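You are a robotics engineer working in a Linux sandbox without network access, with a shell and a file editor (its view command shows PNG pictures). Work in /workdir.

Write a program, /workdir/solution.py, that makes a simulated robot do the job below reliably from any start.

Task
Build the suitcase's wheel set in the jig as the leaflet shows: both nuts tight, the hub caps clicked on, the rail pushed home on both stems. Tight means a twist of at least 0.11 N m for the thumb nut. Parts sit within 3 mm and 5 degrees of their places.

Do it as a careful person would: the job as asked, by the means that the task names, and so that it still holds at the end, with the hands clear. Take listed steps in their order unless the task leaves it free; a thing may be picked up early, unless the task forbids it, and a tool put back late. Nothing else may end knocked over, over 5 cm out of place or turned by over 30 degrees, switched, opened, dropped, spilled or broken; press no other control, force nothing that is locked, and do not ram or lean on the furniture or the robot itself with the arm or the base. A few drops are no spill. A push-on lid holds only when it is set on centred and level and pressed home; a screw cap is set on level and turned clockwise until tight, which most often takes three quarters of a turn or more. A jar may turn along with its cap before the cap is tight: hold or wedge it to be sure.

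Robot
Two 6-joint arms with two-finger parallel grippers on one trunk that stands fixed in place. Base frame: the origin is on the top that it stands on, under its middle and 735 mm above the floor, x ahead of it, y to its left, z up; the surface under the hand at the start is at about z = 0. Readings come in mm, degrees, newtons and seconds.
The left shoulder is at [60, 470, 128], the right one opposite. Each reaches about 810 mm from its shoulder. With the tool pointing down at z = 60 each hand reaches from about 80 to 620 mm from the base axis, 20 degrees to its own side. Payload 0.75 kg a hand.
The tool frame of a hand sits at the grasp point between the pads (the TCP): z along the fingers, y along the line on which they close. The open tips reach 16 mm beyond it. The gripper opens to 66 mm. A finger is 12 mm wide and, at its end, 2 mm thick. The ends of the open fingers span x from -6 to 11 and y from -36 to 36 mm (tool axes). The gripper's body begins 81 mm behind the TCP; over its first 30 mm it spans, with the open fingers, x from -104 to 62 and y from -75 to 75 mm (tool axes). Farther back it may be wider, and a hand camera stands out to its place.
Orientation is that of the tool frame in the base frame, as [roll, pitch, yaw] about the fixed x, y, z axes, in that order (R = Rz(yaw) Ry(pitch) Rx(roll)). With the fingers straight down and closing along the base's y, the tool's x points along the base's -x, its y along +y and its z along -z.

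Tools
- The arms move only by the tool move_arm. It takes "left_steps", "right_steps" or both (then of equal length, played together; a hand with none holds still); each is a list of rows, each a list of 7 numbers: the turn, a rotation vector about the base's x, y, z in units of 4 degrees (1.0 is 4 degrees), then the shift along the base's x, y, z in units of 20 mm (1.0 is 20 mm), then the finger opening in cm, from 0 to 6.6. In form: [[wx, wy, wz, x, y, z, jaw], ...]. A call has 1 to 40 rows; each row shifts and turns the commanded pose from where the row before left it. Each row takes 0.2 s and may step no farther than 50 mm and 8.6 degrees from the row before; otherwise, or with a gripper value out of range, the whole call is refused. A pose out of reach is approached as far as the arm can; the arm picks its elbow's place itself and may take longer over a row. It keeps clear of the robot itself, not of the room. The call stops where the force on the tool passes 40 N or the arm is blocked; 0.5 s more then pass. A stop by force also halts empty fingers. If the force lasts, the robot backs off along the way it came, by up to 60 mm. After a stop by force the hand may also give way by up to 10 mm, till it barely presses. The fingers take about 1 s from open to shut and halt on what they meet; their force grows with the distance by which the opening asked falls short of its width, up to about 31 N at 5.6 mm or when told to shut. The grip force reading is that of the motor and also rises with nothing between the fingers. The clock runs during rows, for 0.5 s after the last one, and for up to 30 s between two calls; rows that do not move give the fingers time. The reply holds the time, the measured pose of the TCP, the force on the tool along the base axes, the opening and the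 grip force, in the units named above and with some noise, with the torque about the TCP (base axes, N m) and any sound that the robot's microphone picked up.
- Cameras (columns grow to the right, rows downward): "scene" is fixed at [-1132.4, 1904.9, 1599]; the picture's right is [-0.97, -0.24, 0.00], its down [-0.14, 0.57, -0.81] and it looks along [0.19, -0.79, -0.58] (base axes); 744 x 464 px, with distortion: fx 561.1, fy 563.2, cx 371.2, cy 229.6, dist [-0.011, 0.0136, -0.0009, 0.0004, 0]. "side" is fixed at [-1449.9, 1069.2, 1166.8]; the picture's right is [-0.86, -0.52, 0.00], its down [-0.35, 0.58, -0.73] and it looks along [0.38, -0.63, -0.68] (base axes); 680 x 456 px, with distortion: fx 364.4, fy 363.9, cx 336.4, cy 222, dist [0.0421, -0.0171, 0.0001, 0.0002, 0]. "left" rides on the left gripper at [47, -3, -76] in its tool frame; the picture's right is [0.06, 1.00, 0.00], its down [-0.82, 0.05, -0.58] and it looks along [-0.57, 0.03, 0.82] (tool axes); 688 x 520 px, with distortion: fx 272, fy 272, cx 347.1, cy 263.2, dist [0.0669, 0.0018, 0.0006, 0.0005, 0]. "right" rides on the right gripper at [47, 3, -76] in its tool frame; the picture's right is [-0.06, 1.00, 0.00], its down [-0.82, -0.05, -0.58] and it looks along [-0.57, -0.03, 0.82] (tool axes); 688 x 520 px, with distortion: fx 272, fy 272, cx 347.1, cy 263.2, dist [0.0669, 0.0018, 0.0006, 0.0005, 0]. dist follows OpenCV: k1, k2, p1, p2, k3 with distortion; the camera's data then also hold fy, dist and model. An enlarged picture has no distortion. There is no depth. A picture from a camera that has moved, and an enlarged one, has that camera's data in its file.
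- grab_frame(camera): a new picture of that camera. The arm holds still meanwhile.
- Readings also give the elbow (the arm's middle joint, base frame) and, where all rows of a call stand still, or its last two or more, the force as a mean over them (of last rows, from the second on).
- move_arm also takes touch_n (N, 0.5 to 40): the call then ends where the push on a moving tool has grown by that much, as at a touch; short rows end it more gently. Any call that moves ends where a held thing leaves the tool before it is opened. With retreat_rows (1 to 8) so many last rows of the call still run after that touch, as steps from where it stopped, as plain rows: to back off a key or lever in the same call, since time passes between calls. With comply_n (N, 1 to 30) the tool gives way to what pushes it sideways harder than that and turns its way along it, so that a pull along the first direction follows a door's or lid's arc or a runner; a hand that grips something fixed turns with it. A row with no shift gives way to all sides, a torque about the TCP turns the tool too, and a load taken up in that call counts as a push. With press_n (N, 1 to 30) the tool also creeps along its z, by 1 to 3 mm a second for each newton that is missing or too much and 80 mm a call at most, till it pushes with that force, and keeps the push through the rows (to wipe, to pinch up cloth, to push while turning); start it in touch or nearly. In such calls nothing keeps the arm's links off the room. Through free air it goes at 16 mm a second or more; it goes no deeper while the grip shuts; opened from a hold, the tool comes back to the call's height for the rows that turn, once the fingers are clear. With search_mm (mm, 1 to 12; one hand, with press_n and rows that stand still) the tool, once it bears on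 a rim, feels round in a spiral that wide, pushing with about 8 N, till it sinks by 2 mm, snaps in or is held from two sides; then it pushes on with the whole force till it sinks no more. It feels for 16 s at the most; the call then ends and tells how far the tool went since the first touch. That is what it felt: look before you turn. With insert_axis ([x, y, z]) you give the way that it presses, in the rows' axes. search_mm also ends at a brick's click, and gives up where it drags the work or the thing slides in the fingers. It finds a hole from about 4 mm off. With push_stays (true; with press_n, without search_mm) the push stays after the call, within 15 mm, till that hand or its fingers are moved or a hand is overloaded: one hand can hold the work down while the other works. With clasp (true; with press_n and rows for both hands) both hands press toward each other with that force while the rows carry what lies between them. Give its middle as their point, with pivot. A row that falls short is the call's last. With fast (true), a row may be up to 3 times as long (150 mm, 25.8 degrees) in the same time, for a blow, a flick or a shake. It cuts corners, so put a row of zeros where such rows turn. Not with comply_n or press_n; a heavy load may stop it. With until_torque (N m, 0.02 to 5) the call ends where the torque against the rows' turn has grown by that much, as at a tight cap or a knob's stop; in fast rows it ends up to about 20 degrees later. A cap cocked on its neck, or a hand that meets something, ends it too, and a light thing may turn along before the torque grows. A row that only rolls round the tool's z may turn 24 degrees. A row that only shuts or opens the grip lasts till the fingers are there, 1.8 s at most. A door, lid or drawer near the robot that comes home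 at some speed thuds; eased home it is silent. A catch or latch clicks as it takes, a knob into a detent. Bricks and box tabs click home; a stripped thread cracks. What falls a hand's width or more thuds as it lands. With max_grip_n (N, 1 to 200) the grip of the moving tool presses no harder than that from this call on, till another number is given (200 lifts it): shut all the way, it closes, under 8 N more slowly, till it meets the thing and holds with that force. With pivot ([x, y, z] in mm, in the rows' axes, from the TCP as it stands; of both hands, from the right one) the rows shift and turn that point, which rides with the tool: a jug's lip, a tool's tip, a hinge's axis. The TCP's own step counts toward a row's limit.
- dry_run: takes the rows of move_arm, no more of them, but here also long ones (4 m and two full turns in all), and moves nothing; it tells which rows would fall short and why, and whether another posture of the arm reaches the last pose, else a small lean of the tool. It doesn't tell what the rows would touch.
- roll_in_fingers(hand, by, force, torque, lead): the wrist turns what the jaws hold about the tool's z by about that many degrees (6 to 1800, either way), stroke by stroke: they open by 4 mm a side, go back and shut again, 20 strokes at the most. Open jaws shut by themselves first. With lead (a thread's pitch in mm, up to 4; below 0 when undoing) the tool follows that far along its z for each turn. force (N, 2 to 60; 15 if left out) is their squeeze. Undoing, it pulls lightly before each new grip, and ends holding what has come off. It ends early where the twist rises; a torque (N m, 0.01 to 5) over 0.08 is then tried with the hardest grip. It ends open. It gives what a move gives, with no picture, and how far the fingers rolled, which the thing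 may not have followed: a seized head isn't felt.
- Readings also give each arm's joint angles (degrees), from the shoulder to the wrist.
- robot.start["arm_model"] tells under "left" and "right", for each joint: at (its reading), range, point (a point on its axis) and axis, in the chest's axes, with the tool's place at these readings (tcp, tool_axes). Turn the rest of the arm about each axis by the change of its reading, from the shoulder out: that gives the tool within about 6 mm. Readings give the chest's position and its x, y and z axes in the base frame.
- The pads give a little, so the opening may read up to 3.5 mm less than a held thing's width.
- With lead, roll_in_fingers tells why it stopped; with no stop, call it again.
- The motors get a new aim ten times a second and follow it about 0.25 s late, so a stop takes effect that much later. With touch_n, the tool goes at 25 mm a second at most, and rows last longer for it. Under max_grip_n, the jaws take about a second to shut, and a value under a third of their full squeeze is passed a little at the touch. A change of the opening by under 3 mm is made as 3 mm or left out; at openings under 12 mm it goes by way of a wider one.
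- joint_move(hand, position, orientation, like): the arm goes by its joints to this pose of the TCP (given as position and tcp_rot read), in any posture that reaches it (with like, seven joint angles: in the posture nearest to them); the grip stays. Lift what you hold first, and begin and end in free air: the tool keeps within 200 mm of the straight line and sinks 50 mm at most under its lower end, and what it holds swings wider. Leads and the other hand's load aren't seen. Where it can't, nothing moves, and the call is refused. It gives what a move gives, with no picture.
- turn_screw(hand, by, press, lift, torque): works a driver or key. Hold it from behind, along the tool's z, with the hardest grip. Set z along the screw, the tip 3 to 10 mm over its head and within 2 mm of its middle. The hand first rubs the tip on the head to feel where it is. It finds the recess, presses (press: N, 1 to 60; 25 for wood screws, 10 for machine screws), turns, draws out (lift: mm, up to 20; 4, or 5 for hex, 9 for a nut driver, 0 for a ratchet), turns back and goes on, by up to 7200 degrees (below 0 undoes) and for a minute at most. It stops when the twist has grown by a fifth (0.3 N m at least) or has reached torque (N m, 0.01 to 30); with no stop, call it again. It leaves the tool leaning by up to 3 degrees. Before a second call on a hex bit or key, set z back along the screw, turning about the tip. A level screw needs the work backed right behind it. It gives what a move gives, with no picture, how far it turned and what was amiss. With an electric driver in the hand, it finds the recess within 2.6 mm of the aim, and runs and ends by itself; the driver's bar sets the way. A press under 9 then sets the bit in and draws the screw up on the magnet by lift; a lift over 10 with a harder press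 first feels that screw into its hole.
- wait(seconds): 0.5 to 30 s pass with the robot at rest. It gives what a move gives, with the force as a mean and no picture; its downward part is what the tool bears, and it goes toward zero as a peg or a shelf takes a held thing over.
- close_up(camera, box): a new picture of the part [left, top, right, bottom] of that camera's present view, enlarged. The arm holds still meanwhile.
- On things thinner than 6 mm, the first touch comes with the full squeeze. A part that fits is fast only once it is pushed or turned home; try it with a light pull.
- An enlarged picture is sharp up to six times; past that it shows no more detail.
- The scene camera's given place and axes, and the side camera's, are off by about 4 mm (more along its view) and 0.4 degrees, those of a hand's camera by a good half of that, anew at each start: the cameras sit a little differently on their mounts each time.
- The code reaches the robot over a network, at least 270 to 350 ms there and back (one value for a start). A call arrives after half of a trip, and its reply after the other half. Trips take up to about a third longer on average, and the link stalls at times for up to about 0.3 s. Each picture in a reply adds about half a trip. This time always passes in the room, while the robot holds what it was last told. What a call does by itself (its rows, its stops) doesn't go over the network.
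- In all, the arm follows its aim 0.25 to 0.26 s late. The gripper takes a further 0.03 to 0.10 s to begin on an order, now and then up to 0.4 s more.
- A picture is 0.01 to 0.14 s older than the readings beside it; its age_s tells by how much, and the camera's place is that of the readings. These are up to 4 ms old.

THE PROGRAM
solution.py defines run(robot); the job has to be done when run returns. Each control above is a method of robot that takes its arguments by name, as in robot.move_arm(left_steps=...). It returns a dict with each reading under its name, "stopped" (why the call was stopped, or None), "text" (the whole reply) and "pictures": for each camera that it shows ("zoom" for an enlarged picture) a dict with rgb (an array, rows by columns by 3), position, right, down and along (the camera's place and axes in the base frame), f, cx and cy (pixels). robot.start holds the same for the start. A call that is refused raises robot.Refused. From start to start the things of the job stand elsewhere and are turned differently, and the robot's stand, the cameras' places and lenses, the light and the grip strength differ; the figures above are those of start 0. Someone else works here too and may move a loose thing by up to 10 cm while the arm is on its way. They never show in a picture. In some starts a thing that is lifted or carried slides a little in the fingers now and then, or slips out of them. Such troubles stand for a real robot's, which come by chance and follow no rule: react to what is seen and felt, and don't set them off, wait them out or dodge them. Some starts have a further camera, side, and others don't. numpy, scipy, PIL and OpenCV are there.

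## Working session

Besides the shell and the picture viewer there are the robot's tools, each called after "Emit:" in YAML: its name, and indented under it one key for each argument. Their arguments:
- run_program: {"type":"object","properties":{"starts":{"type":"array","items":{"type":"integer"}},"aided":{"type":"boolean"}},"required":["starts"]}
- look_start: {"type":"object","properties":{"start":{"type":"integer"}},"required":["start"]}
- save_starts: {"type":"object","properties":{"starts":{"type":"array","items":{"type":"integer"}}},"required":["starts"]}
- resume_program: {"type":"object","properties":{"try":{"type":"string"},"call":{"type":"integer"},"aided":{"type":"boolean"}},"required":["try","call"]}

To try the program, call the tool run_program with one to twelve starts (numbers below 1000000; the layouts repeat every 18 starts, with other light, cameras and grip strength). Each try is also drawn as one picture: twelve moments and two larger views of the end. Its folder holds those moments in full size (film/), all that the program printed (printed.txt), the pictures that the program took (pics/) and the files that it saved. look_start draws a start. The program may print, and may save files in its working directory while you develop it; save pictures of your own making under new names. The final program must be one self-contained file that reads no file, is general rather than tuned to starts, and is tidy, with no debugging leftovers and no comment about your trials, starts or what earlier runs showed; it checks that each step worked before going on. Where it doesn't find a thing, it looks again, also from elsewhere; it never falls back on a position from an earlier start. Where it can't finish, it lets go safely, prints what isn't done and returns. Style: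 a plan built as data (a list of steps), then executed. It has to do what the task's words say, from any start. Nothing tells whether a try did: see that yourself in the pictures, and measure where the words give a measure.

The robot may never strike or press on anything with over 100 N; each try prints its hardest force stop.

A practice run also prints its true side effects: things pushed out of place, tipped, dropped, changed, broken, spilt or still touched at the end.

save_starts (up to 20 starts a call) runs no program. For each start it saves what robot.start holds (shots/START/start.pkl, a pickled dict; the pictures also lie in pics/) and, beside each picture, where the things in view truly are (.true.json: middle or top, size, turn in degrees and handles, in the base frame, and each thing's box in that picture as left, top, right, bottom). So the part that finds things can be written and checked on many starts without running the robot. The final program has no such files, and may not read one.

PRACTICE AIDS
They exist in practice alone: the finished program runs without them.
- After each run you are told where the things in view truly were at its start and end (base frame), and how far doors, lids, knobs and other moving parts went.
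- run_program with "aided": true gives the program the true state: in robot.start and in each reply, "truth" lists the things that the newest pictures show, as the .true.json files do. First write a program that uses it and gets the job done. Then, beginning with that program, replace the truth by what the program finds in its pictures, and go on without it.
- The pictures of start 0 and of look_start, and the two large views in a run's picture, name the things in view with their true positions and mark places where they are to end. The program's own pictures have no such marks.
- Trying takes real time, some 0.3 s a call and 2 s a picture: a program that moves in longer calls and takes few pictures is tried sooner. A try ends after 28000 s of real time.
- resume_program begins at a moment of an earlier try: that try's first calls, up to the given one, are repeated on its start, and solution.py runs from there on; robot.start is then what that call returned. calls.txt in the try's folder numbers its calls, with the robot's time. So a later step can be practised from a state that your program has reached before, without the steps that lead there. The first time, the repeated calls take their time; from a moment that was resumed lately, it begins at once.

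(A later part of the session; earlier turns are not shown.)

Emit:
resume_program:
  try: "050_start208"
  call: 136
  aided: true

```text
start 208: the program ran to its end; ended at 404 s after 66 calls; force stops 0; side effects: none; picture: runs/054_start208/film.png
truly, at the start (base frame, mm): wheel axle middle [222.0, -358.0, 31.0], turned -36.0 degrees; wheel bearing middle [250.0, 50.0, 7.0], turned 28.0 degrees; suitcase wheel middle [51.0, -179.0, 6.0], turned 111.0 degrees; suitcase wheel middle [567.0, 81.0, 6.0], turned -108.0 degrees; castor leg middle [458.0, -199.0, 7.0], turned -19.0 degrees; wheel washer middle [304.0, -419.0, 20.0], turned -74.0 degrees; wheel axle middle [476.0, -455.0, 31.0], turned 164.0 degrees; suitcase wheel middle [116.0, 46.0, 6.0], turned 100.0 degrees; wheel bearing middle [21.0, -302.0, 7.0], turned -58.0 degrees; suitcase wheel middle [306.0, 143.0, 6.0], turned 179.0 degrees; castor leg middle [425.0, 3.0, 7.0], turned -129.0 degrees; wheel washer middle [321.0, -479.0, 20.0], turned -74.0 degrees; castor rail middle [225.0, -142.0, 22.0], turned -90.0 degrees; hub cap middle [541.0, -488.0, 6.0], turned -94.0 degrees; thumb nut middle [415.0, -379.0, 5.0], turned -81.0 degrees; hub cap middle [187.0, -488.0, 6.0], turned 167.0 degrees
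truly, at the end (base frame, mm): wheel axle middle [375.0, -244.0, 43.0], turned -94.0 degrees; wheel bearing middle [250.0, 50.0, 7.0], turned 28.0 degrees; suitcase wheel middle [51.0, -179.0, 6.0], turned 111.0 degrees; suitcase wheel middle [567.0, 81.0, 6.0], turned -108.0 degrees; castor leg middle [458.0, -199.0, 7.0], turned -19.0 degrees; wheel washer middle [304.0, -419.0, 20.0], turned -74.0 degrees; wheel axle middle [457.0, -440.0, 9.0], turned 67.0 degrees; suitcase wheel middle [116.0, 46.0, 6.0], turned 100.0 degrees; wheel bearing middle [21.0, -302.0, 7.0], turned -58.0 degrees; suitcase wheel middle [306.0, 143.0, 6.0], turned 179.0 degrees; castor leg middle [425.0, 3.0, 7.0], turned -129.0 degrees; wheel washer middle [321.0, -479.0, 20.0], turned -74.0 degrees; castor rail middle [225.0, -142.0, 22.0], turned -90.0 degrees; hub cap middle [541.0, -488.0, 6.0], turned -94.0 degrees; thumb nut middle [415.0, -379.0, 5.0], turned -81.0 degrees; hub cap middle [187.0, -488.0, 6.0], turned 167.0 degrees
Setback in 'axle 2 in its pocket': found the lying axle instead.
Setback in 'axle 2 in its pocket': the right arm stopped short: out of reach.
Setback in 'axle 2 in its pocket': the right arm stopped short: out of reach.
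Setback in 'axle 2 in its pocket': the right arm stopped short: out of reach.
Setback in 'axle 2 in its pocket': the right arm stopped short: out of reach.
Setback in 'axle 2 in its pocket': the right arm stopped short: out of reach.
Setback in 'axle 2 in its pocket': the right arm stopped short: out of reach.
Setback in 'axle 2 in its pocket': the right arm stopped short: out of reach.
Setback in 'axle 2 in its pocket': the right arm stopped short: out of reach.
Setback in 'axle 2 in its pocket': the right arm stopped short: out of reach.
FAILED 2 axle 2 in its pocket Impasse(Setback('the right arm stopped short: out of reach'))
```

```bash
cd /workdir; grep -v dry_run runs/054_start208/log.txt | cut -c1-170 | head -70
```

```text
== 2 axle 2 in its pocket (call 126, t 284, cpu 1)
126 grasp axle right 0.00 [1.05 0. 0. ]
  TILTED 128 axle[500,-391,9]z[-11.0,29.0]t100
131 sight lying axle [ 501.07 -398.29 0. ] 69.10 65.00 0.00 0.76
131 SETBACK found the lying axle instead
132 grasp lying axle right 1.47 [65. 27. 65.]
134 sight lying axle [ 502.77 -395.52 0. ] 3.24 70.00 0.00 0.62
141 at grasp [ 0.41 0.88 -0.13 0.05 0.27 -0.13]
142 gap 6.50 [ 0.22 1.28 -0.23 -0.03 0.29 -0.08]
142 set down [ 452.57 -450.59 18.25 -22.4 -10.4 -25.24] -3.52 202
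151 grasp lying axle right 0.04 [-22.29 0. 0. ]
  TILTED 153 axle[455,-445,9]z[-11.0,29.0]t100
153 sight lying axle [ 456.31 -452.49 0. ] 1.58 340.00 0.00 0.73
158 at grasp [ 0.52 -0.1 0.05 0.27 -0.14 -0.29]
159 gap 6.70 [ 0.01 -0.2 -0.94 0.27 -0.16 -0.07]
159 set down [ 456.07 -452.03 16.56 -22.4 -0.05 -0.11] -3.75 201
166 grasp lying axle right 0.00 [-22.89 -42. -22.89]
  #169 move_arm: right hand out of reach, approached as far as the arm can: row 7 (row 7: joint 5 at its end (1 is at the shoulder); short by 7.0 mm and 5.0 degrees)
169 SETBACK the right arm stopped short: out of reach
171 grasp lying axle right 0.00 [-22.89 -42. -22.89]
  TILTED 173 axle[457,-440,9]z[-14.0,33.0]t100
  #174 move_arm: right hand out of reach, approached as far as the arm can: row 2 (row 2: joint 5 at its end (1 is at the shoulder); short by 5.0 mm and 0.0 degrees)
174 SETBACK the right arm stopped short: out of reach
  #176 move_arm: right hand out of reach, approached as far as the arm can: row 2 (row 2: joint 5 at its end (1 is at the shoulder); short by 18.0 mm and 0.0 degrees)
176 SETBACK the right arm stopped short: out of reach
  #178 move_arm: right hand out of reach, approached as far as the arm can: row 2 (row 2: joint 5 at its end (1 is at the shoulder); short by 16.0 mm and 0.0 degrees)
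178 SETBACK the right arm stopped short: out of reach
  #180 move_arm: right hand out of reach, approached as far as the arm can: row 2 (row 2: joint 5 at its end (1 is at the shoulder); short by 19.0 mm and 0.0 degrees)
180 SETBACK the right arm stopped short: out of reach
  #182 move_arm: right hand out of reach, approached as far as the arm can: row 2 (row 2: joint 5 at its end (1 is at the shoulder); short by 17.0 mm and 0.0 degrees)
182 SETBACK the right arm stopped short: out of reach
  #184 move_arm: right hand out of reach, approached as far as the arm can: row 2 (row 2: joint 5 at its end (1 is at the shoulder); short by 16.0 mm and 0.0 degrees)
184 SETBACK the right arm stopped short: out of reach
  #186 move_arm: right hand out of reach, approached as far as the arm can: row 2 (row 2: joint 5 at its end (1 is at the shoulder); short by 12.0 mm and 0.0 degrees)
186 SETBACK the right arm stopped short: out of reach
  #188 move_arm: right hand out of reach, approached as far as the arm can: row 2 (row 2: joint 5 at its end (1 is at the shoulder); short by 25.0 mm and 0.0 degrees)
188 SETBACK the right arm stopped short: out of reach
FAILED Traceback (most recent call last):
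  File "solution.py", line 1830, in run
    job.attempt(name, action, arguments)
    ~~~~~~~~~~~^^^^^^^^^^^^^^^^^^^^^^^^^
  File "solution.py", line 1421, in attempt
    raise Impasse(trouble)
<run_path>.Impasse: the right arm stopped short: out of reach
```

```bash
cd /workdir && wc -l m/*.py && cat m/e_job.py
```

```text
  100 m/a_kin.py
  341 m/b_vis.py
  316 m/c_arm.py
  227 m/d_world.py
  411 m/e_job.py
  351 m/f_build.py
   87 m/z_dev.py
 1833 total
# ---------------------------------------------------------------- moving parts about

SURVEY = {
    "left": [(260, 220, 250, -15, 0, 20), (210, 230, 250, -15, -10, 20), (240, 20, 250, 15, -10, 20),
             (310, 100, 250, 30, -10, 20), (370, 120, 250, 0, -10, 20), (410, 120, 250, 0, -20, 20),
             (470, 130, 250, 60, -20, -10), (350, 80, 150, 10, 0, -20), (260, 60, 140, 30, 15, 0),
             (200, 40, 130, -10, -15, -10), (240, 0, 150, -60, 0, 15), (330, 20, 150, -110, -15, 0),
             (330, 60, 130, -150, 0, -10)],
    "right": [(330, -430, 250, 15, -20, 20), (310, -430, 250, 0, -10, 20), (100, -250, 250, -15, 10, 10),
              (150, -200, 250, 15, -10, 20), (220, -90, 250, 15, 10, 20), (310, -90, 250, 135, -20, -20),
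              (250, -200, 250, 105, -20, 0), (100, -330, 250, 105, -20, -10), (330, -420, 250, 105, -20, -20),
              (460, -310, 250, 120, -20, -20), (470, -180, 250, 120, -20, -20), (380, -130, 150, 120, -10, -15),
              (260, -120, 150, 90, 15, 0), (330, -60, 130, 10, 10, -15), (420, -240, 140, 60, 0, -20),
              (260, -240, 140, -30, 20, 20), (400, -340, 150, -60, -20, 0), (300, -330, 160, -100, 0, 15),
              (400, -280, 120, 0, 0, 0), (400, -110, 120, 0, 0, 0), (330, -220, 260, 0, -20, -20), (250, -20, 110, 60, 0, 0)]}
PARKING = {"left": make_pose((280, 380, 300), -20), "right": make_pose((300, -420, 230), 10)}


@dataclass
class Hold:
    """A thing in a hand."""
    thing: Thing
    foot: np.ndarray  # in the tool frame
    yaw: float  # the thing's turn less the tool's
    pitch: float  # the tool's lean about its y at which the thing is level
    share: float = 0.0  # how well its outline has fitted

    def pose_for(self, foot, yaw):
        """The pose, at this turn of the tool, that puts the thing's foot there."""
        pose = make_pose(foot, yaw, self.pitch * unit(yaw - 90)[:2])
        pose[:3] -= axes_of(pose) @ self.foot
        return pose


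class Handler:
    """Finds loose parts, takes them and carries them, with one arm at a time."""

    def __init__(self, robot):
        self.robot = robot
        self.arms = {side: Arm(robot, side) for side in ("left", "right")}
        self.arm = self.busy = self.arms["right"]

    def note(self, *words):
        pass

    # -- getting about

    def high(self, arm, pose, z=TRAVEL):
        """This pose at travelling height, drawn in toward the shoulder as far as need be."""
        pose = at_height(pose, max(z, pose[2]))
        while arm.joints_for(pose)[2] < 28:
            pose[:3] -= 4 * unit(arm.bearing_to(pose))
        return pose

    def rise(self, arm):
        here = arm.pose
        if here[2] < TRAVEL - 10:
            clear = here + [*(-min(HOVER, TRAVEL - here[2]) * axes_of(here)[:, 2]), 0, 0, 0]
            arm.move(self.high(arm, clear, 0), self.high(arm, clear), step=25)
        if arm.played > 40:
            arm.restart(self.high(arm, arm.pose + [0, 0, 5, 0, 0, 0]))

    def use(self, arm):
        """Get the other arm out of the way."""
        if arm is not self.busy:
            self.park(self.busy)
        self.busy = arm

    def travel(self, arm, pose):
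        """Go to a pose over the top of everything."""
        self.use(arm)
        if apart(arm.pose, pose) > 12 or abs(arm.pose[3] - pose[3]) > 12 or arm.played == np.inf:
            self.rise(arm)
            arm.glide(self.high(arm, pose), pose)
        else:
            arm.glide(pose, step=25)

    def park(self, arm):
        self.rise(arm)
        parking = PARKING[arm.side]
        over = self.high(arm, (arm.pose + parking) / 2, parking[2])
        arm.move(self.high(arm, arm.pose, 220), over, parking)

    # -- the survey

    def survey(self):
        pictures, marks = {}, {}
        for side, arm in self.arms.items():
            arm.restart(self.high(arm, arm.pose, 300))
        for side, arm in self.arms.items():
            shots = []
            for pose in SURVEY[side]:
                self.travel(arm, np.array(pose, float))
                shots.append((arm.reading, arm.picture()))
            *marks[side], misfit = arm.calibrate(shots)
            pictures[side] = [picture for _, picture in shots]
            self.note("calibrated", side, len(marks[side][0]), misfit, arm.errors)
        self.align_arms(marks)

        def plans(*sides):
            return (Plan.below(self.arms[side].view_of(picture)) for side in sides for picture in pictures[side])

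        jig = find_jig([fit for plan in plans("right") for fit in detect(plan, SCREW)])
        if jig is None:
            raise Setback("the jig was not found")
        self.middle, self.yaw = jig
        self.stations = self.middle * [1, 1, 0] + POCKET_PLACES @ about(2, self.yaw).T
        self.bench = Bench(plans("right", "left"))
        self.bench.things += [Thing(STACK, station.copy()) for station in self.stations]
        self.note("jig", self.middle, self.yaw, [(t.kind.name, *t.foot[:2].round().tolist()) for t in self.bench.things])

    def align_arms(self, marks):
        """Turn each arm's world about its shoulder until the landmarks that both saw fall together."""
        def swung(side, angle):
            shoulder = SHOULDERS[side][:2]
            return (marks[side][1] - shoulder) @ about(2, angle)[:2, :2].T + shoulder

        angles = np.zeros(2)
        for gate in (40, 15, 5):
            near = apart(swung("left", angles[0])[:, None], swung("right", angles[1])[None]) < gate
            i, j = np.nonzero(near & (marks["left"][0][:, None] == marks["right"][0]))
            angles = least_squares(lambda a: np.append(swung("left", a[0])[i] - swung("right", a[1])[j], 0.3 * a),
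                                   angles, loss="soft_l1").x
        self.arms["left"].errors[0] += angles[0]
        self.arms["right"].errors[0] += angles[1]
        self.note("aligned", angles, len(i))

    # -- finding loose parts

    def level(self, point):
        """The height of what a part at this place stands on."""
        local = (point - self.middle) @ about(2, self.yaw)
        return BOARD_TOP if np.all(abs(local[:2]) < BOARD_HALF) else 0.0

    def may_be(self, thing, kind, point, level, view):
        """Whether a sighting in this posture, at this point and level, can be the thing."""
        bench, moved = self.bench, apart(point, thing.foot)
        others = bench.others(thing, -1 if thing.foot[2] in (0, BOARD_TOP) else 8)
        if any(apart(point, t.foot) < 15 for t in others if (kind, t.kind) != (WHEEL, BEARING)):
            return False
        if kind.solids and bench.room(view.slide(point, level + np.arange(3, 80, 12)[:, None]), thing).min() < 0:
            return False
        if moved < 8 and kind is thing.kind:
            return level == thing.foot[2]
        in_range = in_work_area(point) and (moved < 300 or thing not in bench.things)
        return in_range and level == self.level(point) and (level > 0 or bench.read(bench.cover, point) < 0.7)

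    def sight(self, plan, thing):
        """Update a loose thing, posture and all, from a plan; how far it has moved, or None if it does not show."""
        proper = thing.kind.proper
        for kind in dict.fromkeys([thing.kind, proper] + [fallen for fallen in FALLEN if fallen.proper is proper]):
            fits = [fit for level in {0, BOARD_TOP, thing.foot[2]} for fit in detect(plan, kind, level)
                    if self.may_be(thing, kind, fit.centre, level, plan.view)]
            if fits:
                fit = min(fits, key=lambda f: apart(f.centre, thing.foot))
                moved = apart(fit.centre, thing.foot)
                thing.kind, thing.foot = kind, np.append(fit.centre[:2], round(fit.centre[2] - kind.face, 3))
                thing.yaw += wrap(fit.yaw - thing.yaw, kind.period) if kind.period else 0
                self.note("sight", kind.name, thing.foot, moved, fit.yaw, fit.growth, fit.share)
                return moved

    def search(self, thing):
        """Look for a thing from all round its last place, then from the survey's poses; how far it has moved."""
        near = [(arm, make_pose([*thing.foot[:2], 175] + 60 * unit(arm.bearing_to(thing.foot) + turn), arm.bearing_to(thing.foot) + turn))
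                for turn in (0, 100, -100, 160) for arm in [self.busy]]
        near = [(arm, pose) for arm, pose in near if arm.reaches(pose, 28) and self.roomy(arm, pose)]
        far = sorted(((self.arms[side], np.array(pose, float)) for side in SURVEY for pose in SURVEY[side]),
                     key=lambda look: apart(look[1][:3] + look[1][2] * axes_of(look[1])[:, 2], thing.foot) + 120 * (look[0] is not self.busy))
        for arm, pose in near + far:
            arm.opening = 0 if arm.hold else FULL_OPENING
            self.travel(arm, pose)
            moved = self.sight(Plan.below(arm.look()), thing)
            if moved is not None:
                return moved
        raise Impasse(f"the {thing.kind.name} cannot be found")

    def roomy(self, arm, pose):
        """Whether the hand is well clear of the robot and of all that stands on the table."""
        hand = pose[:3] + hand_points(FULL_OPENING) @ axes_of(pose).T
        return min(apart(pose, TRUNK), apart(pose, SHOULDERS[arm.side])) > 200 and self.bench.room(hand).min() > 10

    def still_there(self, arm, thing):
        """Look at a thing from where the hand is; if it has gone, find it again."""
        here, kind, yaw, view = arm.pose, thing.kind, thing.yaw, arm.look()
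        moved = self.sight(Plan.around(view, thing.foot, 160, thing.foot[2] + kind.face), thing)
        hidden = moved is None
        if hidden:
            moved = self.search(thing)
        if thing.kind is not kind:
            raise Setback(f"found the {thing.kind.name} instead")
        if hidden:
            if moved > 3 or kind is RAIL:
                return False
            self.travel(arm, here)
        if kind is RAIL:
            return moved < 15 and self.trace_rail(view, thing)
        return moved < 10 and abs(thing.yaw - yaw) < (16 if kind.solids else 8)

    def over_rail(self, arm, rail):
        """Go where the camera looks straight down on the rail's middle, with the rail across the picture."""
        bearing = arm.bearing_to(rail.foot)
        yaws = bearing + wrap(rail.yaw + np.array([90, -90]) - bearing)
        poses = [make_pose(rail.foot + 47 * unit(yaw) + [0, 0, 180], yaw) for yaw in sorted(yaws, key=lambda yaw: abs(yaw - bearing))]
        self.travel(arm, next((pose for pose in poses if arm.reaches(pose)), self.high(arm, poses[0])))

    def trace_rail(self, view, rail):
        for span in (9.0, 3.0):
            fit = view.fit(RAIL.outline, RAIL.colour, rail.foot + [0, 0, RAIL.face], rail.yaw, span)
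            self.note("rail", fit and (fit.centre, fit.yaw, fit.growth, fit.share, fit.contrast))
            if fit is None:
                return False
            rail.foot[:2], rail.yaw = fit.centre[:2], fit.yaw
        return fit.share > 0.5

    def next_loose(self, kind):
        """The next part of this kind to be used, set right if it has fallen over."""
        thing = next((t for t in self.bench.things if t.kind.proper is kind), None)
        if thing is None:
            thing = Thing(kind, self.middle.copy())
            self.search(thing)
            self.bench.put(thing)
        while thing.kind.tipping:
            self.tip(thing)
        return thing

    # -- taking and leaving them

    def clear_of_body(self, arm, pose, margin=12.0):
        """Whether the arm can come down to this pose without meeting the robot itself."""
        if body_distance(arm, pose) > 240:
            return True
        if apart(pose, TRUNK) < 200:
            pose = pose - make_pose(margin * unit(heading(pose)))
        self.use(arm)
        return arm.permits(self.high(arm, arm.pose), self.high(arm, hover_over(pose)), hover_over(pose), pose)

    def choose_grasp(self, thing, to_work):
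        arms = [self.arm] if to_work else self.arms.values()
        options = sorted((grasp[0] + (0.5 if arm is not self.busy else 0), arm.side, *grasp[1:])
                         for arm in arms for grasp in grasps(self.bench, arm, thing, to_work))
        for margin in (12.0,) if to_work else (12.0, 0.0):
            for cost, side, *grasp in options[:70]:
                if not (to_work and cost > 6) and self.clear_of_body(self.arms[side], grasp_pose(thing, *grasp), margin):
                    self.note("grasp", thing.kind.name, side, cost, np.array(grasp))
                    return self.arms[side], grasp
        return None, None

    def pick(self, thing, to_work=True):
        """Take a thing and tell with which arm; None if there is no grasp, or none with which the right hand can work."""
        for _ in range(4):
            arm, grasp = self.choose_grasp(thing, to_work)
            if arm is None:
                return None
            yaw, arm.opening = thing.yaw, FULL_OPENING
            thing.missed += (tuple(grasp),)
            if thing.kind is RAIL:
                self.over_rail(arm, thing)
            else:
                self.travel(arm, hover_over(grasp_pose(thing, *grasp)))
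            if self.still_there(arm, thing):
                grasp = np.add(grasp, [thing.yaw - yaw, 0, thing.yaw - yaw])
                if thing.kind is RAIL:
                    self.travel(arm, hover_over(grasp_pose(thing, *grasp)))
                self.close_on(arm, thing, grasp_pose(thing, *grasp))
                thing.missed = ()
                return arm
            thing.missed = ()
        raise Setback(f"the {thing.kind.name} keeps moving")

    def close_on(self, arm, thing, pose):
        kind = thing.kind
        arm.opening = opening_for(kind)
        above = pose - np.append(max(kind.height - kind.tips + 8, 14) * axes_of(pose)[:, 2], [0, 0, 0])
        for _ in range(3):
            arm.glide(above, step=20)
            if apart(arm.pose, above) < 2.5:
                break
        arm.approach(pose, TIP, 5)
        if arm.pose[2] - pose[2] > 1.5:
            arm.press(dip=arm.pose[2] - pose[2])
        self.note("at grasp", arm.pose - pose)
        if arm.pose[2] - pose[2] > 3.5:
            raise Setback(f"the fingers did not get down round the {kind.name}")
        arm.grip(0)
        self.note("gap", arm.gap, arm.pose - pose)
        if not kind.fits(arm.gap):
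            thing.yaw += 90 * (kind.period == 90)  # it looks square, so it lies the other way
            raise Setback(f"the {kind.name} is not in the fingers")
        axes = axes_of(arm.pose)
        foot = (thing.foot - arm.pose[:3]) @ axes
        arm.hold = Hold(thing, foot * [1, 0, 1], thing.yaw - arm.pose[3], np.degrees(np.arcsin(-axes[2, 0])))
        self.bench.strike(thing)
        self.check_hold(arm)

    def check_hold(self, arm):
        """Measure where the thing sits in the fingers."""
        hold, kind = arm.hold, arm.hold.thing.kind
        if not kind.fits(arm.gap):
            raise Setback(f"the {kind.name} has slipped out")
        fit = kind is not RAIL and not kind.solids and self.measure(arm, kind, arm.carried(hold.foot), arm.pose[3] + hold.yaw)
        if kind in (WHEEL, BEARING) and (fit.share if fit else 0) < hold.share - 0.25:
            raise Setback(f"the {kind.name} has tilted in the fingers")
        if fit:
            hold.share = max(hold.share, fit.share)
            bore = self.view.bore(LEG_BORE, fit.centre + [0, 0, LEG.face], 4.0) if kind is LEG else None
            if bore is not None:
                self.note("bore", bore - fit.centre)
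                fit.centre[:2] = bore[:2]
            hold.foot = (fit.centre - arm.pose[:3]) @ axes_of(arm.pose)
            hold.yaw = fit.yaw - arm.pose[3]

    def measure(self, arm, kind, foot, yaw=0.0, span=3.0):
        """Fit a part's outline in an enlarged view, near this place of its foot; None if it does not show."""
        face = foot + [0, 0, kind.face]
        self.view = arm.look_closely(face, np.linalg.norm(kind.outline.points, axis=1).max() + 10)
        fit = self.view.fit(kind.outline, kind.colour, face, yaw, span)
        self.note("measure", kind.name, "z", foot[2], fit and (fit.centre - face, fit.yaw - yaw, fit.growth, fit.share, fit.contrast))
        if fit and fit.share > 0.33:
            fit.centre[2] = foot[2]
            return fit

    def let_go(self, arm, level, spare=12.0):
        thing = arm.hold.thing
        thing.foot, thing.yaw = np.append(arm.carried(arm.hold.foot)[:2], level), arm.pose[3] + arm.hold.yaw
        arm.release(thing.kind.width + spare)
        arm.hold = None
        self.bench.put(thing)
        return thing

    def set_down(self, arm):
        """Put a held thing on a free spot where the right hand can work on it."""
        hold, kind, options = arm.hold, arm.hold.thing.kind, []
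        spots = np.moveaxis(np.mgrid[120:520:12, -500:110:12, :1], 0, -1).reshape(-1, 3).astype(float)
        room, reach = self.bench.room(spots + [0, 0, 2]), apart(spots, SHOULDERS["right"])
        fine = (room > (WHEEL if kind is BEARING else kind).width / 2 + 8) & (reach > 260) & (reach < 530) & (apart(spots, TRUNK) > 170)
        costs = apart(spots, arm.pose) / 300 - np.minimum(room, 60) / 15
        for spot, cost in sorted(zip(spots[fine].tolist(), costs[fine]), key=lambda option: option[1]):
            for turn in (0, -25, 25, -50, 50, -90, 90, -130, 130, -160, 160):
                pose = hold.pose_for(spot, arm.bearing_to(spot) + turn)
                if not (arm.reaches(pose, 32) and arm.reaches(hover_over(pose), 28)):
                    continue
                placed = Thing(kind, np.array(spot), pose[3] + hold.yaw)
                tipping = tipping_grasp(self.bench, self.arm, placed)[0] if kind.tipping else 0
                if tipping < 12:
                    (middles, radii), hand = placed.discs(), pose[:3] + hand_points(opening_for(kind)) @ axes_of(pose).T
                    tight = max(0, 14 - (self.bench.room(middles) - radii).min()) + max(0, 8 - self.bench.room(hand).min())
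                    options.append((cost + tight + tipping + folding(arm, pose) + abs(turn) / 100, pose))
            if len(options) > 200:
                break
        options.sort(key=lambda option: option[0])
        pose = next((pose for _, pose in options[:70] if self.clear_of_body(arm, pose)), None)
        if pose is None:
            raise Setback("there is no free spot")
        self.note("set down", pose, options[0][0], len(options))
        self.travel(arm, hover_over(pose))
        arm.move(pose + [0, 0, 10, 0, 0, 0], step=12)
        arm.move(pose - [0, 0, 1.5, 0, 0, 0], step=5)
        return self.let_go(arm, 0.0)

    def tip(self, thing):
        """Tip a fallen thing into its next posture."""
        arm = self.arm
        self.fetch(thing)
        *swing, down, back = tipping_poses(thing, arm.pose)
        arm.glide(*swing)
        arm.approach(down, TIP, 5)
        self.note("tipped", arm.pose - down)
        self.let_go(arm, thing.foot[2])
        thing.kind = thing.kind.tipping.result
        arm.move(back, step=8)
        arm.move(self.high(arm, make_pose(back[:3], back[3])))

    def bring_in(self, thing):
        """Ferry a thing to where the right hand can work on it."""
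        arm = self.pick(thing, to_work=False)
        if arm is None:
            raise Setback(f"the {thing.kind.name} is out of reach")
        self.set_down(arm)

    def fetch(self, thing):
        """Take a thing in the right hand, ready to fit it or to tip it."""
        for _ in range(3):
            if self.pick(thing):
                return self.arm.hold
            self.bring_in(thing)
        raise Setback(f"the {thing.kind.name} cannot be taken")

    def recover(self):
        """Empty the working hand and lift it clear; what has slipped out of it is looked for where it fell."""
        arm = self.busy
        arm.back_off()
        if arm.hold:
            thing = arm.hold.thing
            if thing.kind.fits(arm.grip(0, max_grip_n=200)):
                self.set_down(arm)
            else:
                thing.foot, arm.hold = np.append(arm.pose[:2], self.level(arm.pose[:3])), None
                self.bench.put(thing)
        arm.grip(max(arm.gap + 12, 30), max_grip_n=200)
        self.rise(arm)

    def withdraw(self):
        """Leave the bench with both hands empty and clear."""
        for _ in range(3):
            try:
                self.recover()
                return self.park(self.busy)
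            except (Setback, self.robot.Refused):
                self.busy.forget()
```

```bash
cd /workdir && cat m/c_arm.py
```

```text
# ---------------------------------------------------------------- the arms

CAMERA_PLACES = {"left": np.array([47.0, -2.8, -75.8]), "right": np.array([47.0, 2.8, -75.8])}
CAMERA_AXES = {side: Rotation.from_euler("xyz", [-35.1, 0, turn], degrees=True).as_matrix()
               for side, turn in (("left", 86.56), ("right", 93.44))}
FULL_OPENING = 66.0
SHOULDER_STIFFNESS, ELBOW_STIFFNESS, ELBOW_FRICTION = 3000.0, 5000.0, 3000.0  # N mm a degree, and N mm


class Setback(Exception):
    """Something went wrong that another try may put right."""


class Impasse(Exception):
    """The job cannot go on."""


class Arm:
    """One soft arm, driven in true poses.

    A joint truly stands at its reading plus a constant offset, and trails its command by a lag
    that depends on the way it last turned. Every command is sent ahead by that lag.
    """

    def __init__(self, robot, side):
        self.robot, self.side = robot, side
        self.errors = np.zeros(13)  # six joint offsets, the camera's shift and tilt on its mount, the arm's tilt
        self.mount = CAMERA_PLACES[side]
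        self.skew = (np.zeros(3), np.eye(3))  # how the pictures' data differ from the readings
        self.lags = {1: np.array([0.15, -0.25, 0.1, 0.2, 0.3, 0.1]),
                     -1: np.array([-0.15, -2.15, -1.0, -0.2, -0.25, -0.2])}
        self.cast = np.zeros(2)
        self.opening, self.hold, self.snapped = FULL_OPENING, None, False
        self.read(robot.start)
        self.forget()

    def read(self, reply):
        self.reply = reply
        axes = Rotation.from_euler("xyz", reply[self.side + "_tcp_rot"], degrees=True).as_matrix()
        self.reading = (np.array(reply[self.side + "_position"], float), axes)
        self.joints = inverse(self.side, *self.reading)
        self.gap = reply[self.side + "_finger_gap"]
        self.snapped |= "heard: snap" in reply.get("text", "")

    def tool_at(self, joints, errors=None):
        """The true place and axes of the tool at these readings."""
        errors = self.errors if errors is None else errors
        point, axes = forward(self.side, joints + errors[:6])
        tilt, shoulder = rotation([*errors[11:], 0]), SHOULDERS[self.side]
        return shoulder + (point - shoulder) @ tilt.T, tilt @ axes

    def pose_at(self, joints):
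        return pose_of(*self.tool_at(joints), joints[0] - joints[5])

    @property
    def pose(self):
        return self.pose_at(self.joints)

    def joints_for(self, pose):
        tilt, shoulder = rotation([*self.errors[11:], 0]), SHOULDERS[self.side]
        return inverse(self.side, shoulder + (pose[:3] - shoulder) @ tilt, tilt.T @ axes_of(pose)) - self.errors[:6]

    def reaches(self, pose, elbow=24):
        q = self.joints_for(pose)
        within = np.all(q > JOINT_LIMITS[0]) and np.all(q < JOINT_LIMITS[1])
        return bool(within and q[2] > elbow and abs(q[0] - pose[3]) < JOINT_LIMITS[1, 5])

    def bearing_to(self, point):
        return heading(np.asarray(point)[:2] - SHOULDERS[self.side][:2])

    def lag(self, joints, ways):
        """The lag of joints that turn these ways; the shoulder sags the more the farther it reaches."""
        reach = apart(forward(self.side, joints)[0], SHOULDERS[self.side])
        return np.where(ways > 0, self.lags[1], self.lags[-1]) - [0, 0.0025 * (reach - 400), 0, 0, 0, 0]

    def rows(self, commands, longest=49.0, widest=8.5):
        """Rows that lead from the present command through these."""
        rows, (point, axes) = [], forward(self.side, self.sent)
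        for command in commands:
            new_point, new_axes = forward(self.side, command)
            shift = new_point - point
            turn = Rotation.from_matrix(new_axes @ axes.T).as_rotvec(degrees=True)
            n = int(max(np.linalg.norm(shift) / longest, np.linalg.norm(turn) / widest)) + 1
            rows += [[*(turn / n / 4).tolist(), *(shift / n / 20).tolist(), self.opening / 10]] * n
            point, axes = new_point, new_axes
        return rows

    def send(self, commands, **options):
        """Play joint commands."""
        rows = self.rows(np.array(commands) + self.push)
        for first in range(0, len(rows), 40):
            self.read(self.robot.move_arm(**{self.side + "_steps": rows[first:first + 40]}, **options))
            if self.reply["stopped"] or "out of reach" in self.reply["text"]:
                self.forget()
                if "until_torque" in options and "torque" in str(self.reply["stopped"]):
                    return
                raise Setback(f"the {self.side} arm stopped short: {self.reply['stopped'] or 'out of reach'}")
        self.command, self.sent = commands[-1].copy(), commands[-1] + self.push
        self.played += len(rows)

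    def forget(self):
        """The command is no longer known: take it to be the reading until the next restart."""
        self.command, self.sent, self.goal = self.joints.copy(), self.joints.copy(), self.pose
        self.ways, self.push, self.played = np.zeros(6), np.zeros(6), np.inf

    def restart(self, pose):
        """Go to a nearby pose in free air by an absolute command, which undoes the drift of the rows played."""
        goal = self.joints_for(pose)
        ways = np.where(goal > self.joints, 1, -1)
        command = goal + self.lag(goal, ways)
        point, axes = forward(self.side, command)
        try:
            self.read(self.robot.joint_move(
                hand=self.side, position=point.tolist(), like=list(self.reply[self.side + "_joint angles"]),
                orientation=Rotation.from_matrix(axes).as_euler("xyz", degrees=True).tolist()))
        except self.robot.Refused:
            return
        self.command, self.sent, self.goal = command, command, pose
        self.ways, self.push, self.played = ways, np.zeros(6), 0

    def move(self, *poses, step=40.0, onward=False, rest=0, **options):
        """Follow straight lines, from where the hand is or, to keep up a push, onward from its last goal."""
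        path, self.push = [self.goal if onward else self.pose], np.zeros(6)
        for pose in poses:
            change = pose - path[-1]
            n = int(max(np.linalg.norm(change[:3]) / step, np.linalg.norm(change[3:]) / min(8, step))) + 1
            path += [path[-1] + change * k / n for k in range(1, n + 1)]
        path.insert(-1, 0.25 * path[-2] + 0.75 * path[-1])
        expected, commands = self.joints_for(path[0]), [self.command]
        for pose in path[1:]:
            goal = self.joints_for(pose)
            turning = abs(goal - expected) > 0.1
            ways = np.where(turning, np.sign(goal - expected), self.ways)
            if np.any((ways != self.ways)[1:3]):
                commands.append(np.where(ways != self.ways, expected + 0.8 * self.lag(goal, ways), commands[-1]))
            commands.append(np.where(turning, goal + self.lag(goal, ways), commands[-1]))
            expected, self.ways = np.where(turning, goal, expected), ways
        self.goal = path[-1]
        self.send(commands[1:] + commands[-1:] * rest, **options)

    def glide(self, *poses, step=40.0):
        """Move through free air, and learn from it how far the shoulder and the elbow trail just here."""
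        self.move(*poses, step=step, rest=1)
        misses = np.clip(self.command - self.joints - self.lag(self.joints, self.ways), -0.8, 0.8) * abs(self.ways)
        for way, lag in self.lags.items():
            lag[1:3] += (np.where(self.ways == way, 0.5, 0.25) * misses)[1:3]

    def permits(self, *poses):
        """Whether the robot's own body leaves room for these poses."""
        path = [a + (b - a) * k / 3 for a, b in zip((self.pose, *poses), poses) for k in (1, 2, 3)]
        rows = self.rows([self.joints_for(pose) for pose in path], 500, 120)
        return "short by" not in self.robot.dry_run(**{self.side + "_steps": rows})["text"]

    def back_off(self):
        """If the robot's own body has held the arm up, move a little away from it."""
        if "would meet" in self.reply.get("text", ""):
            poses = (self.pose + make_pose(20 * unit(heading(self.pose) + turn) + [0, 0, 15]) for turn in (0, 45, -45, 90, -90))
            self.send([self.joints_for(next((pose for pose in poses if self.permits(pose)), self.pose))])
            self.forget()

    def relax(self):
        """Stop pushing: put every command in the middle of its joint's play."""
        self.ways, self.push, self.goal = np.zeros(6), np.zeros(6), self.pose
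        self.send([self.joints + (self.lag(self.joints, np.ones(6)) + self.lag(self.joints, -np.ones(6))) / 2])

    def press(self, force=0.0, dip=0.0):
        """Bear down with about this force, or dip by this much if nothing is in the way.

        Only the shoulder and the elbow are wound up, so a blocked hand stays upright and in its place.
        """
        reach = apart(self.pose, SHOULDERS[self.side])
        overhang = reach - UPPER_ARM * np.sin(np.radians(self.joints[1] + ELBOW_OFFSET))
        push = np.array([0, force * reach / SHOULDER_STIFFNESS + np.degrees(dip / reach),
                         max(force * overhang - ELBOW_FRICTION, 0) / ELBOW_STIFFNESS, 0, 0, 0])
        change, self.push = push - self.push, push
        self.send([self.command - change * share for share in (0.75, 0.5, 0.25, 0, 0, 0)])

    def bear_down(self, force):
        """Press with this force, and keep it up while the work gives."""
        start = self.pose[2]
        for share in (0.5, 1, 1):
            self.press(share * force, dip=start - self.pose[2])

    def stir(self, radius, laps=3):
        """Swing the tool's tip out and back in a spiral, with the wrist."""
        phases = np.linspace(0, 1, 12 * laps + 1)
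        swing = np.degrees(radius / HAND) * np.sin(np.pi * phases) ** 0.5
        turns = np.zeros((len(phases), 6))
        turns[:, 3], turns[:, 4] = swing * np.cos(2 * np.pi * laps * phases), swing * np.sin(2 * np.pi * laps * phases)
        self.send(self.command + turns)

    def twist(self, angle, pace=3.0, **options):
        """Roll the tool clockwise, by so much a row."""
        rolls = np.linspace(0, angle, int(abs(angle) / pace) + 2)[1:]
        self.goal, self.ways[5] = self.goal - [0, 0, 0, angle, 0, 0], np.sign(angle)
        self.send([self.command + roll * np.eye(6)[5] for roll in rolls], **options)

    def carried(self, point, joints=None):
        """Where a point of the tool frame is."""
        tcp, axes = self.tool_at(self.joints if joints is None else joints)
        return tcp + axes @ point

    def approach(self, pose, point, lift, within=0.5):
        """Set a point of the tool down where it is in this pose.

        The hand stops a little short, the wrist, which has the finest steps, takes aim,
        and the shoulder alone lowers it the rest of the way.
        """
        target, raised = pose[:3] + axes_of(pose) @ point, self.joints_for(pose)
        raised[1] -= np.degrees(lift / apart(pose, SHOULDERS[self.side]))
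        self.glide(self.pose_at(raised), step=10)
        for attempt in range(8):
            here = self.carried(point)
            rates = np.column_stack([self.carried(point, self.joints + 0.1 * np.eye(6)[j]) - here for j in (1, 3, 4)]) * 10
            turns = np.linalg.solve(rates, target - here)
            astray = abs(turns) * np.linalg.norm(rates, axis=0) > within + 0.03 * attempt
            if attempt == 7 or not astray[1:].any():
                break
            command = self.command.copy()
            for j, turn in zip(np.array([3, 4])[astray[1:]], turns[1:][astray[1:]]):
                way = self.ways[j] = np.sign(turn)
                command[j] = way * max(way * (self.joints[j] + turn + self.lags[way][j]), way * command[j] + 0.15)
            self.send([command] * 2)
        reached, command = self.joints.copy(), self.command.copy()
        reached[1] += turns[0]
        command[1], self.ways[1] = (reached + self.lag(reached, np.ones(6)))[1], 1
        self.goal = self.pose_at(reached)
        self.send([self.command + (command - self.command) * k / 3 for k in (1, 2, 3)])

    def grip(self, opening, **options):
        self.opening = min(opening, FULL_OPENING)
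        self.send([self.command] * 2, **options)
        return self.gap

    def release(self, opening):
        """Ease the grip before opening, so that nothing springs away."""
        self.relax()
        for squeeze in (8, 2):
            self.grip(0, max_grip_n=squeeze)
        self.grip(opening, max_grip_n=200)

    def cameras(self, joints, errors):
        """The true place and axes of the hand's camera."""
        point, axes = self.tool_at(joints, errors)
        return point + axes @ (self.mount + errors[6:9]), axes @ rotation([*errors[9:11], 0]) @ CAMERA_AXES[self.side]

    def joints_in(self, picture):
        """The joint readings at the moment of a picture, from the camera's data."""
        u, _, v = np.linalg.svd(camera_axes(picture))
        axes = self.skew[1].T @ u @ v @ CAMERA_AXES[self.side].T
        return inverse(self.side, picture["position"] - self.skew[0] - axes @ self.mount, axes)

    def view_of(self, picture):
        return View(picture, self.cast, *self.cameras(self.joints_in(picture), self.errors))

    def picture(self):
        return self.robot.grab_frame(camera=self.side)["pictures"][self.side]

    def look(self, picture=None):
        picture = picture or self.picture()
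        self.joints = self.joints_in(picture)
        return self.view_of(picture)

    def look_closely(self, point, radius):
        """An enlarged view of a level circle."""
        whole = View(self.robot.start["pictures"][self.side], self.cast, *self.cameras(self.joints, self.errors))
        pixels = whole.project(point + radius * unit(np.arange(0, 360, 30)))
        size = np.array(whole.rgb.shape[1::-1]) - 2
        half = size / 2 * np.clip(np.max(np.ptp(pixels, axis=0) / size), 0.17, 1)
        middle = np.clip((pixels.min(0) + pixels.max(0)) / 2, half, size - half)
        box = np.concatenate([middle - half, middle + half]).round().astype(int).tolist()
        return self.look(self.robot.close_up(camera=self.side, box=box)["pictures"]["zoom"])

    def calibrate(self, shots):
        """Find the errors that make the landmarks in all (reading, picture) pairs fall together."""
        pictures = [picture for _, picture in shots]
        self.cast = colour_cast(pictures)
        turns = [camera_axes(p) @ (axes @ CAMERA_AXES[self.side]).T for (_, axes), p in shots]
        shifts = least_squares(lambda s: np.ravel([point + s[:3] + axes @ s[3:] - p["position"] for (point, axes), p in shots]),
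                               np.append(np.zeros(3), self.mount), loss="soft_l1", f_scale=0.2).x
        self.mount, self.skew = shifts[3:], (shifts[:3], Rotation.from_matrix(turns).mean().as_matrix())
        joints = np.array([self.joints_in(p) for p in pictures])
        doubt = np.array([1, 1, 1, 3, 3, 3, 3, 3, 3, 0.25, 0.25, 0.6, 0.6])
        for gates in ((45, 30, 20, 12, 6), (6, 3, 2)):
            marks = []
            for shot, picture in enumerate(pictures):
                plan = Plan.below(self.view_of(picture))
                marks += [(shot, k, fit.centre[2], *(fit.centre - plan.view.place) @ plan.view.axes)
                          for k, kind in enumerate(LANDMARKS) for fit in detect(plan, kind)]
            shot, kind, z, *rays = np.array(marks).reshape(-1, 6).T
            shot, rays = shot.astype(int), np.transpose(rays)
            ranges = np.linalg.norm(rays, axis=1)

            def landmarks(errors):
                places, axes = self.cameras(joints, errors)
                ways = np.einsum("nij,nj->ni", axes[shot], rays)
                return (places[shot] + ways * ((z - places[shot, 2]) / ways[:, 2])[:, None])[:, :2]

            def misfit(errors):
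                points = landmarks(errors)
                return np.concatenate([((points[i] - points[j]) * weights).ravel(), 0.1 * errors / doubt])

            for gate in gates:
                points = landmarks(self.errors)
                close = (apart(points[:, None], points[None]) < gate) & (kind[:, None] == kind)
                i, j = np.nonzero(np.triu(close, 1))
                weights = (300 / np.hypot(ranges[i], ranges[j]) / np.sqrt(close.sum(1)[i]))[:, None]
                self.errors = least_squares(misfit, self.errors, loss="soft_l1", f_scale=gate / 20).x
        paired = np.union1d(i, j)
        return kind[paired], landmarks(self.errors)[paired], np.median(abs(misfit(self.errors)))


def camera_axes(picture):
    return np.column_stack([picture[key] for key in ("right", "down", "along")])
```

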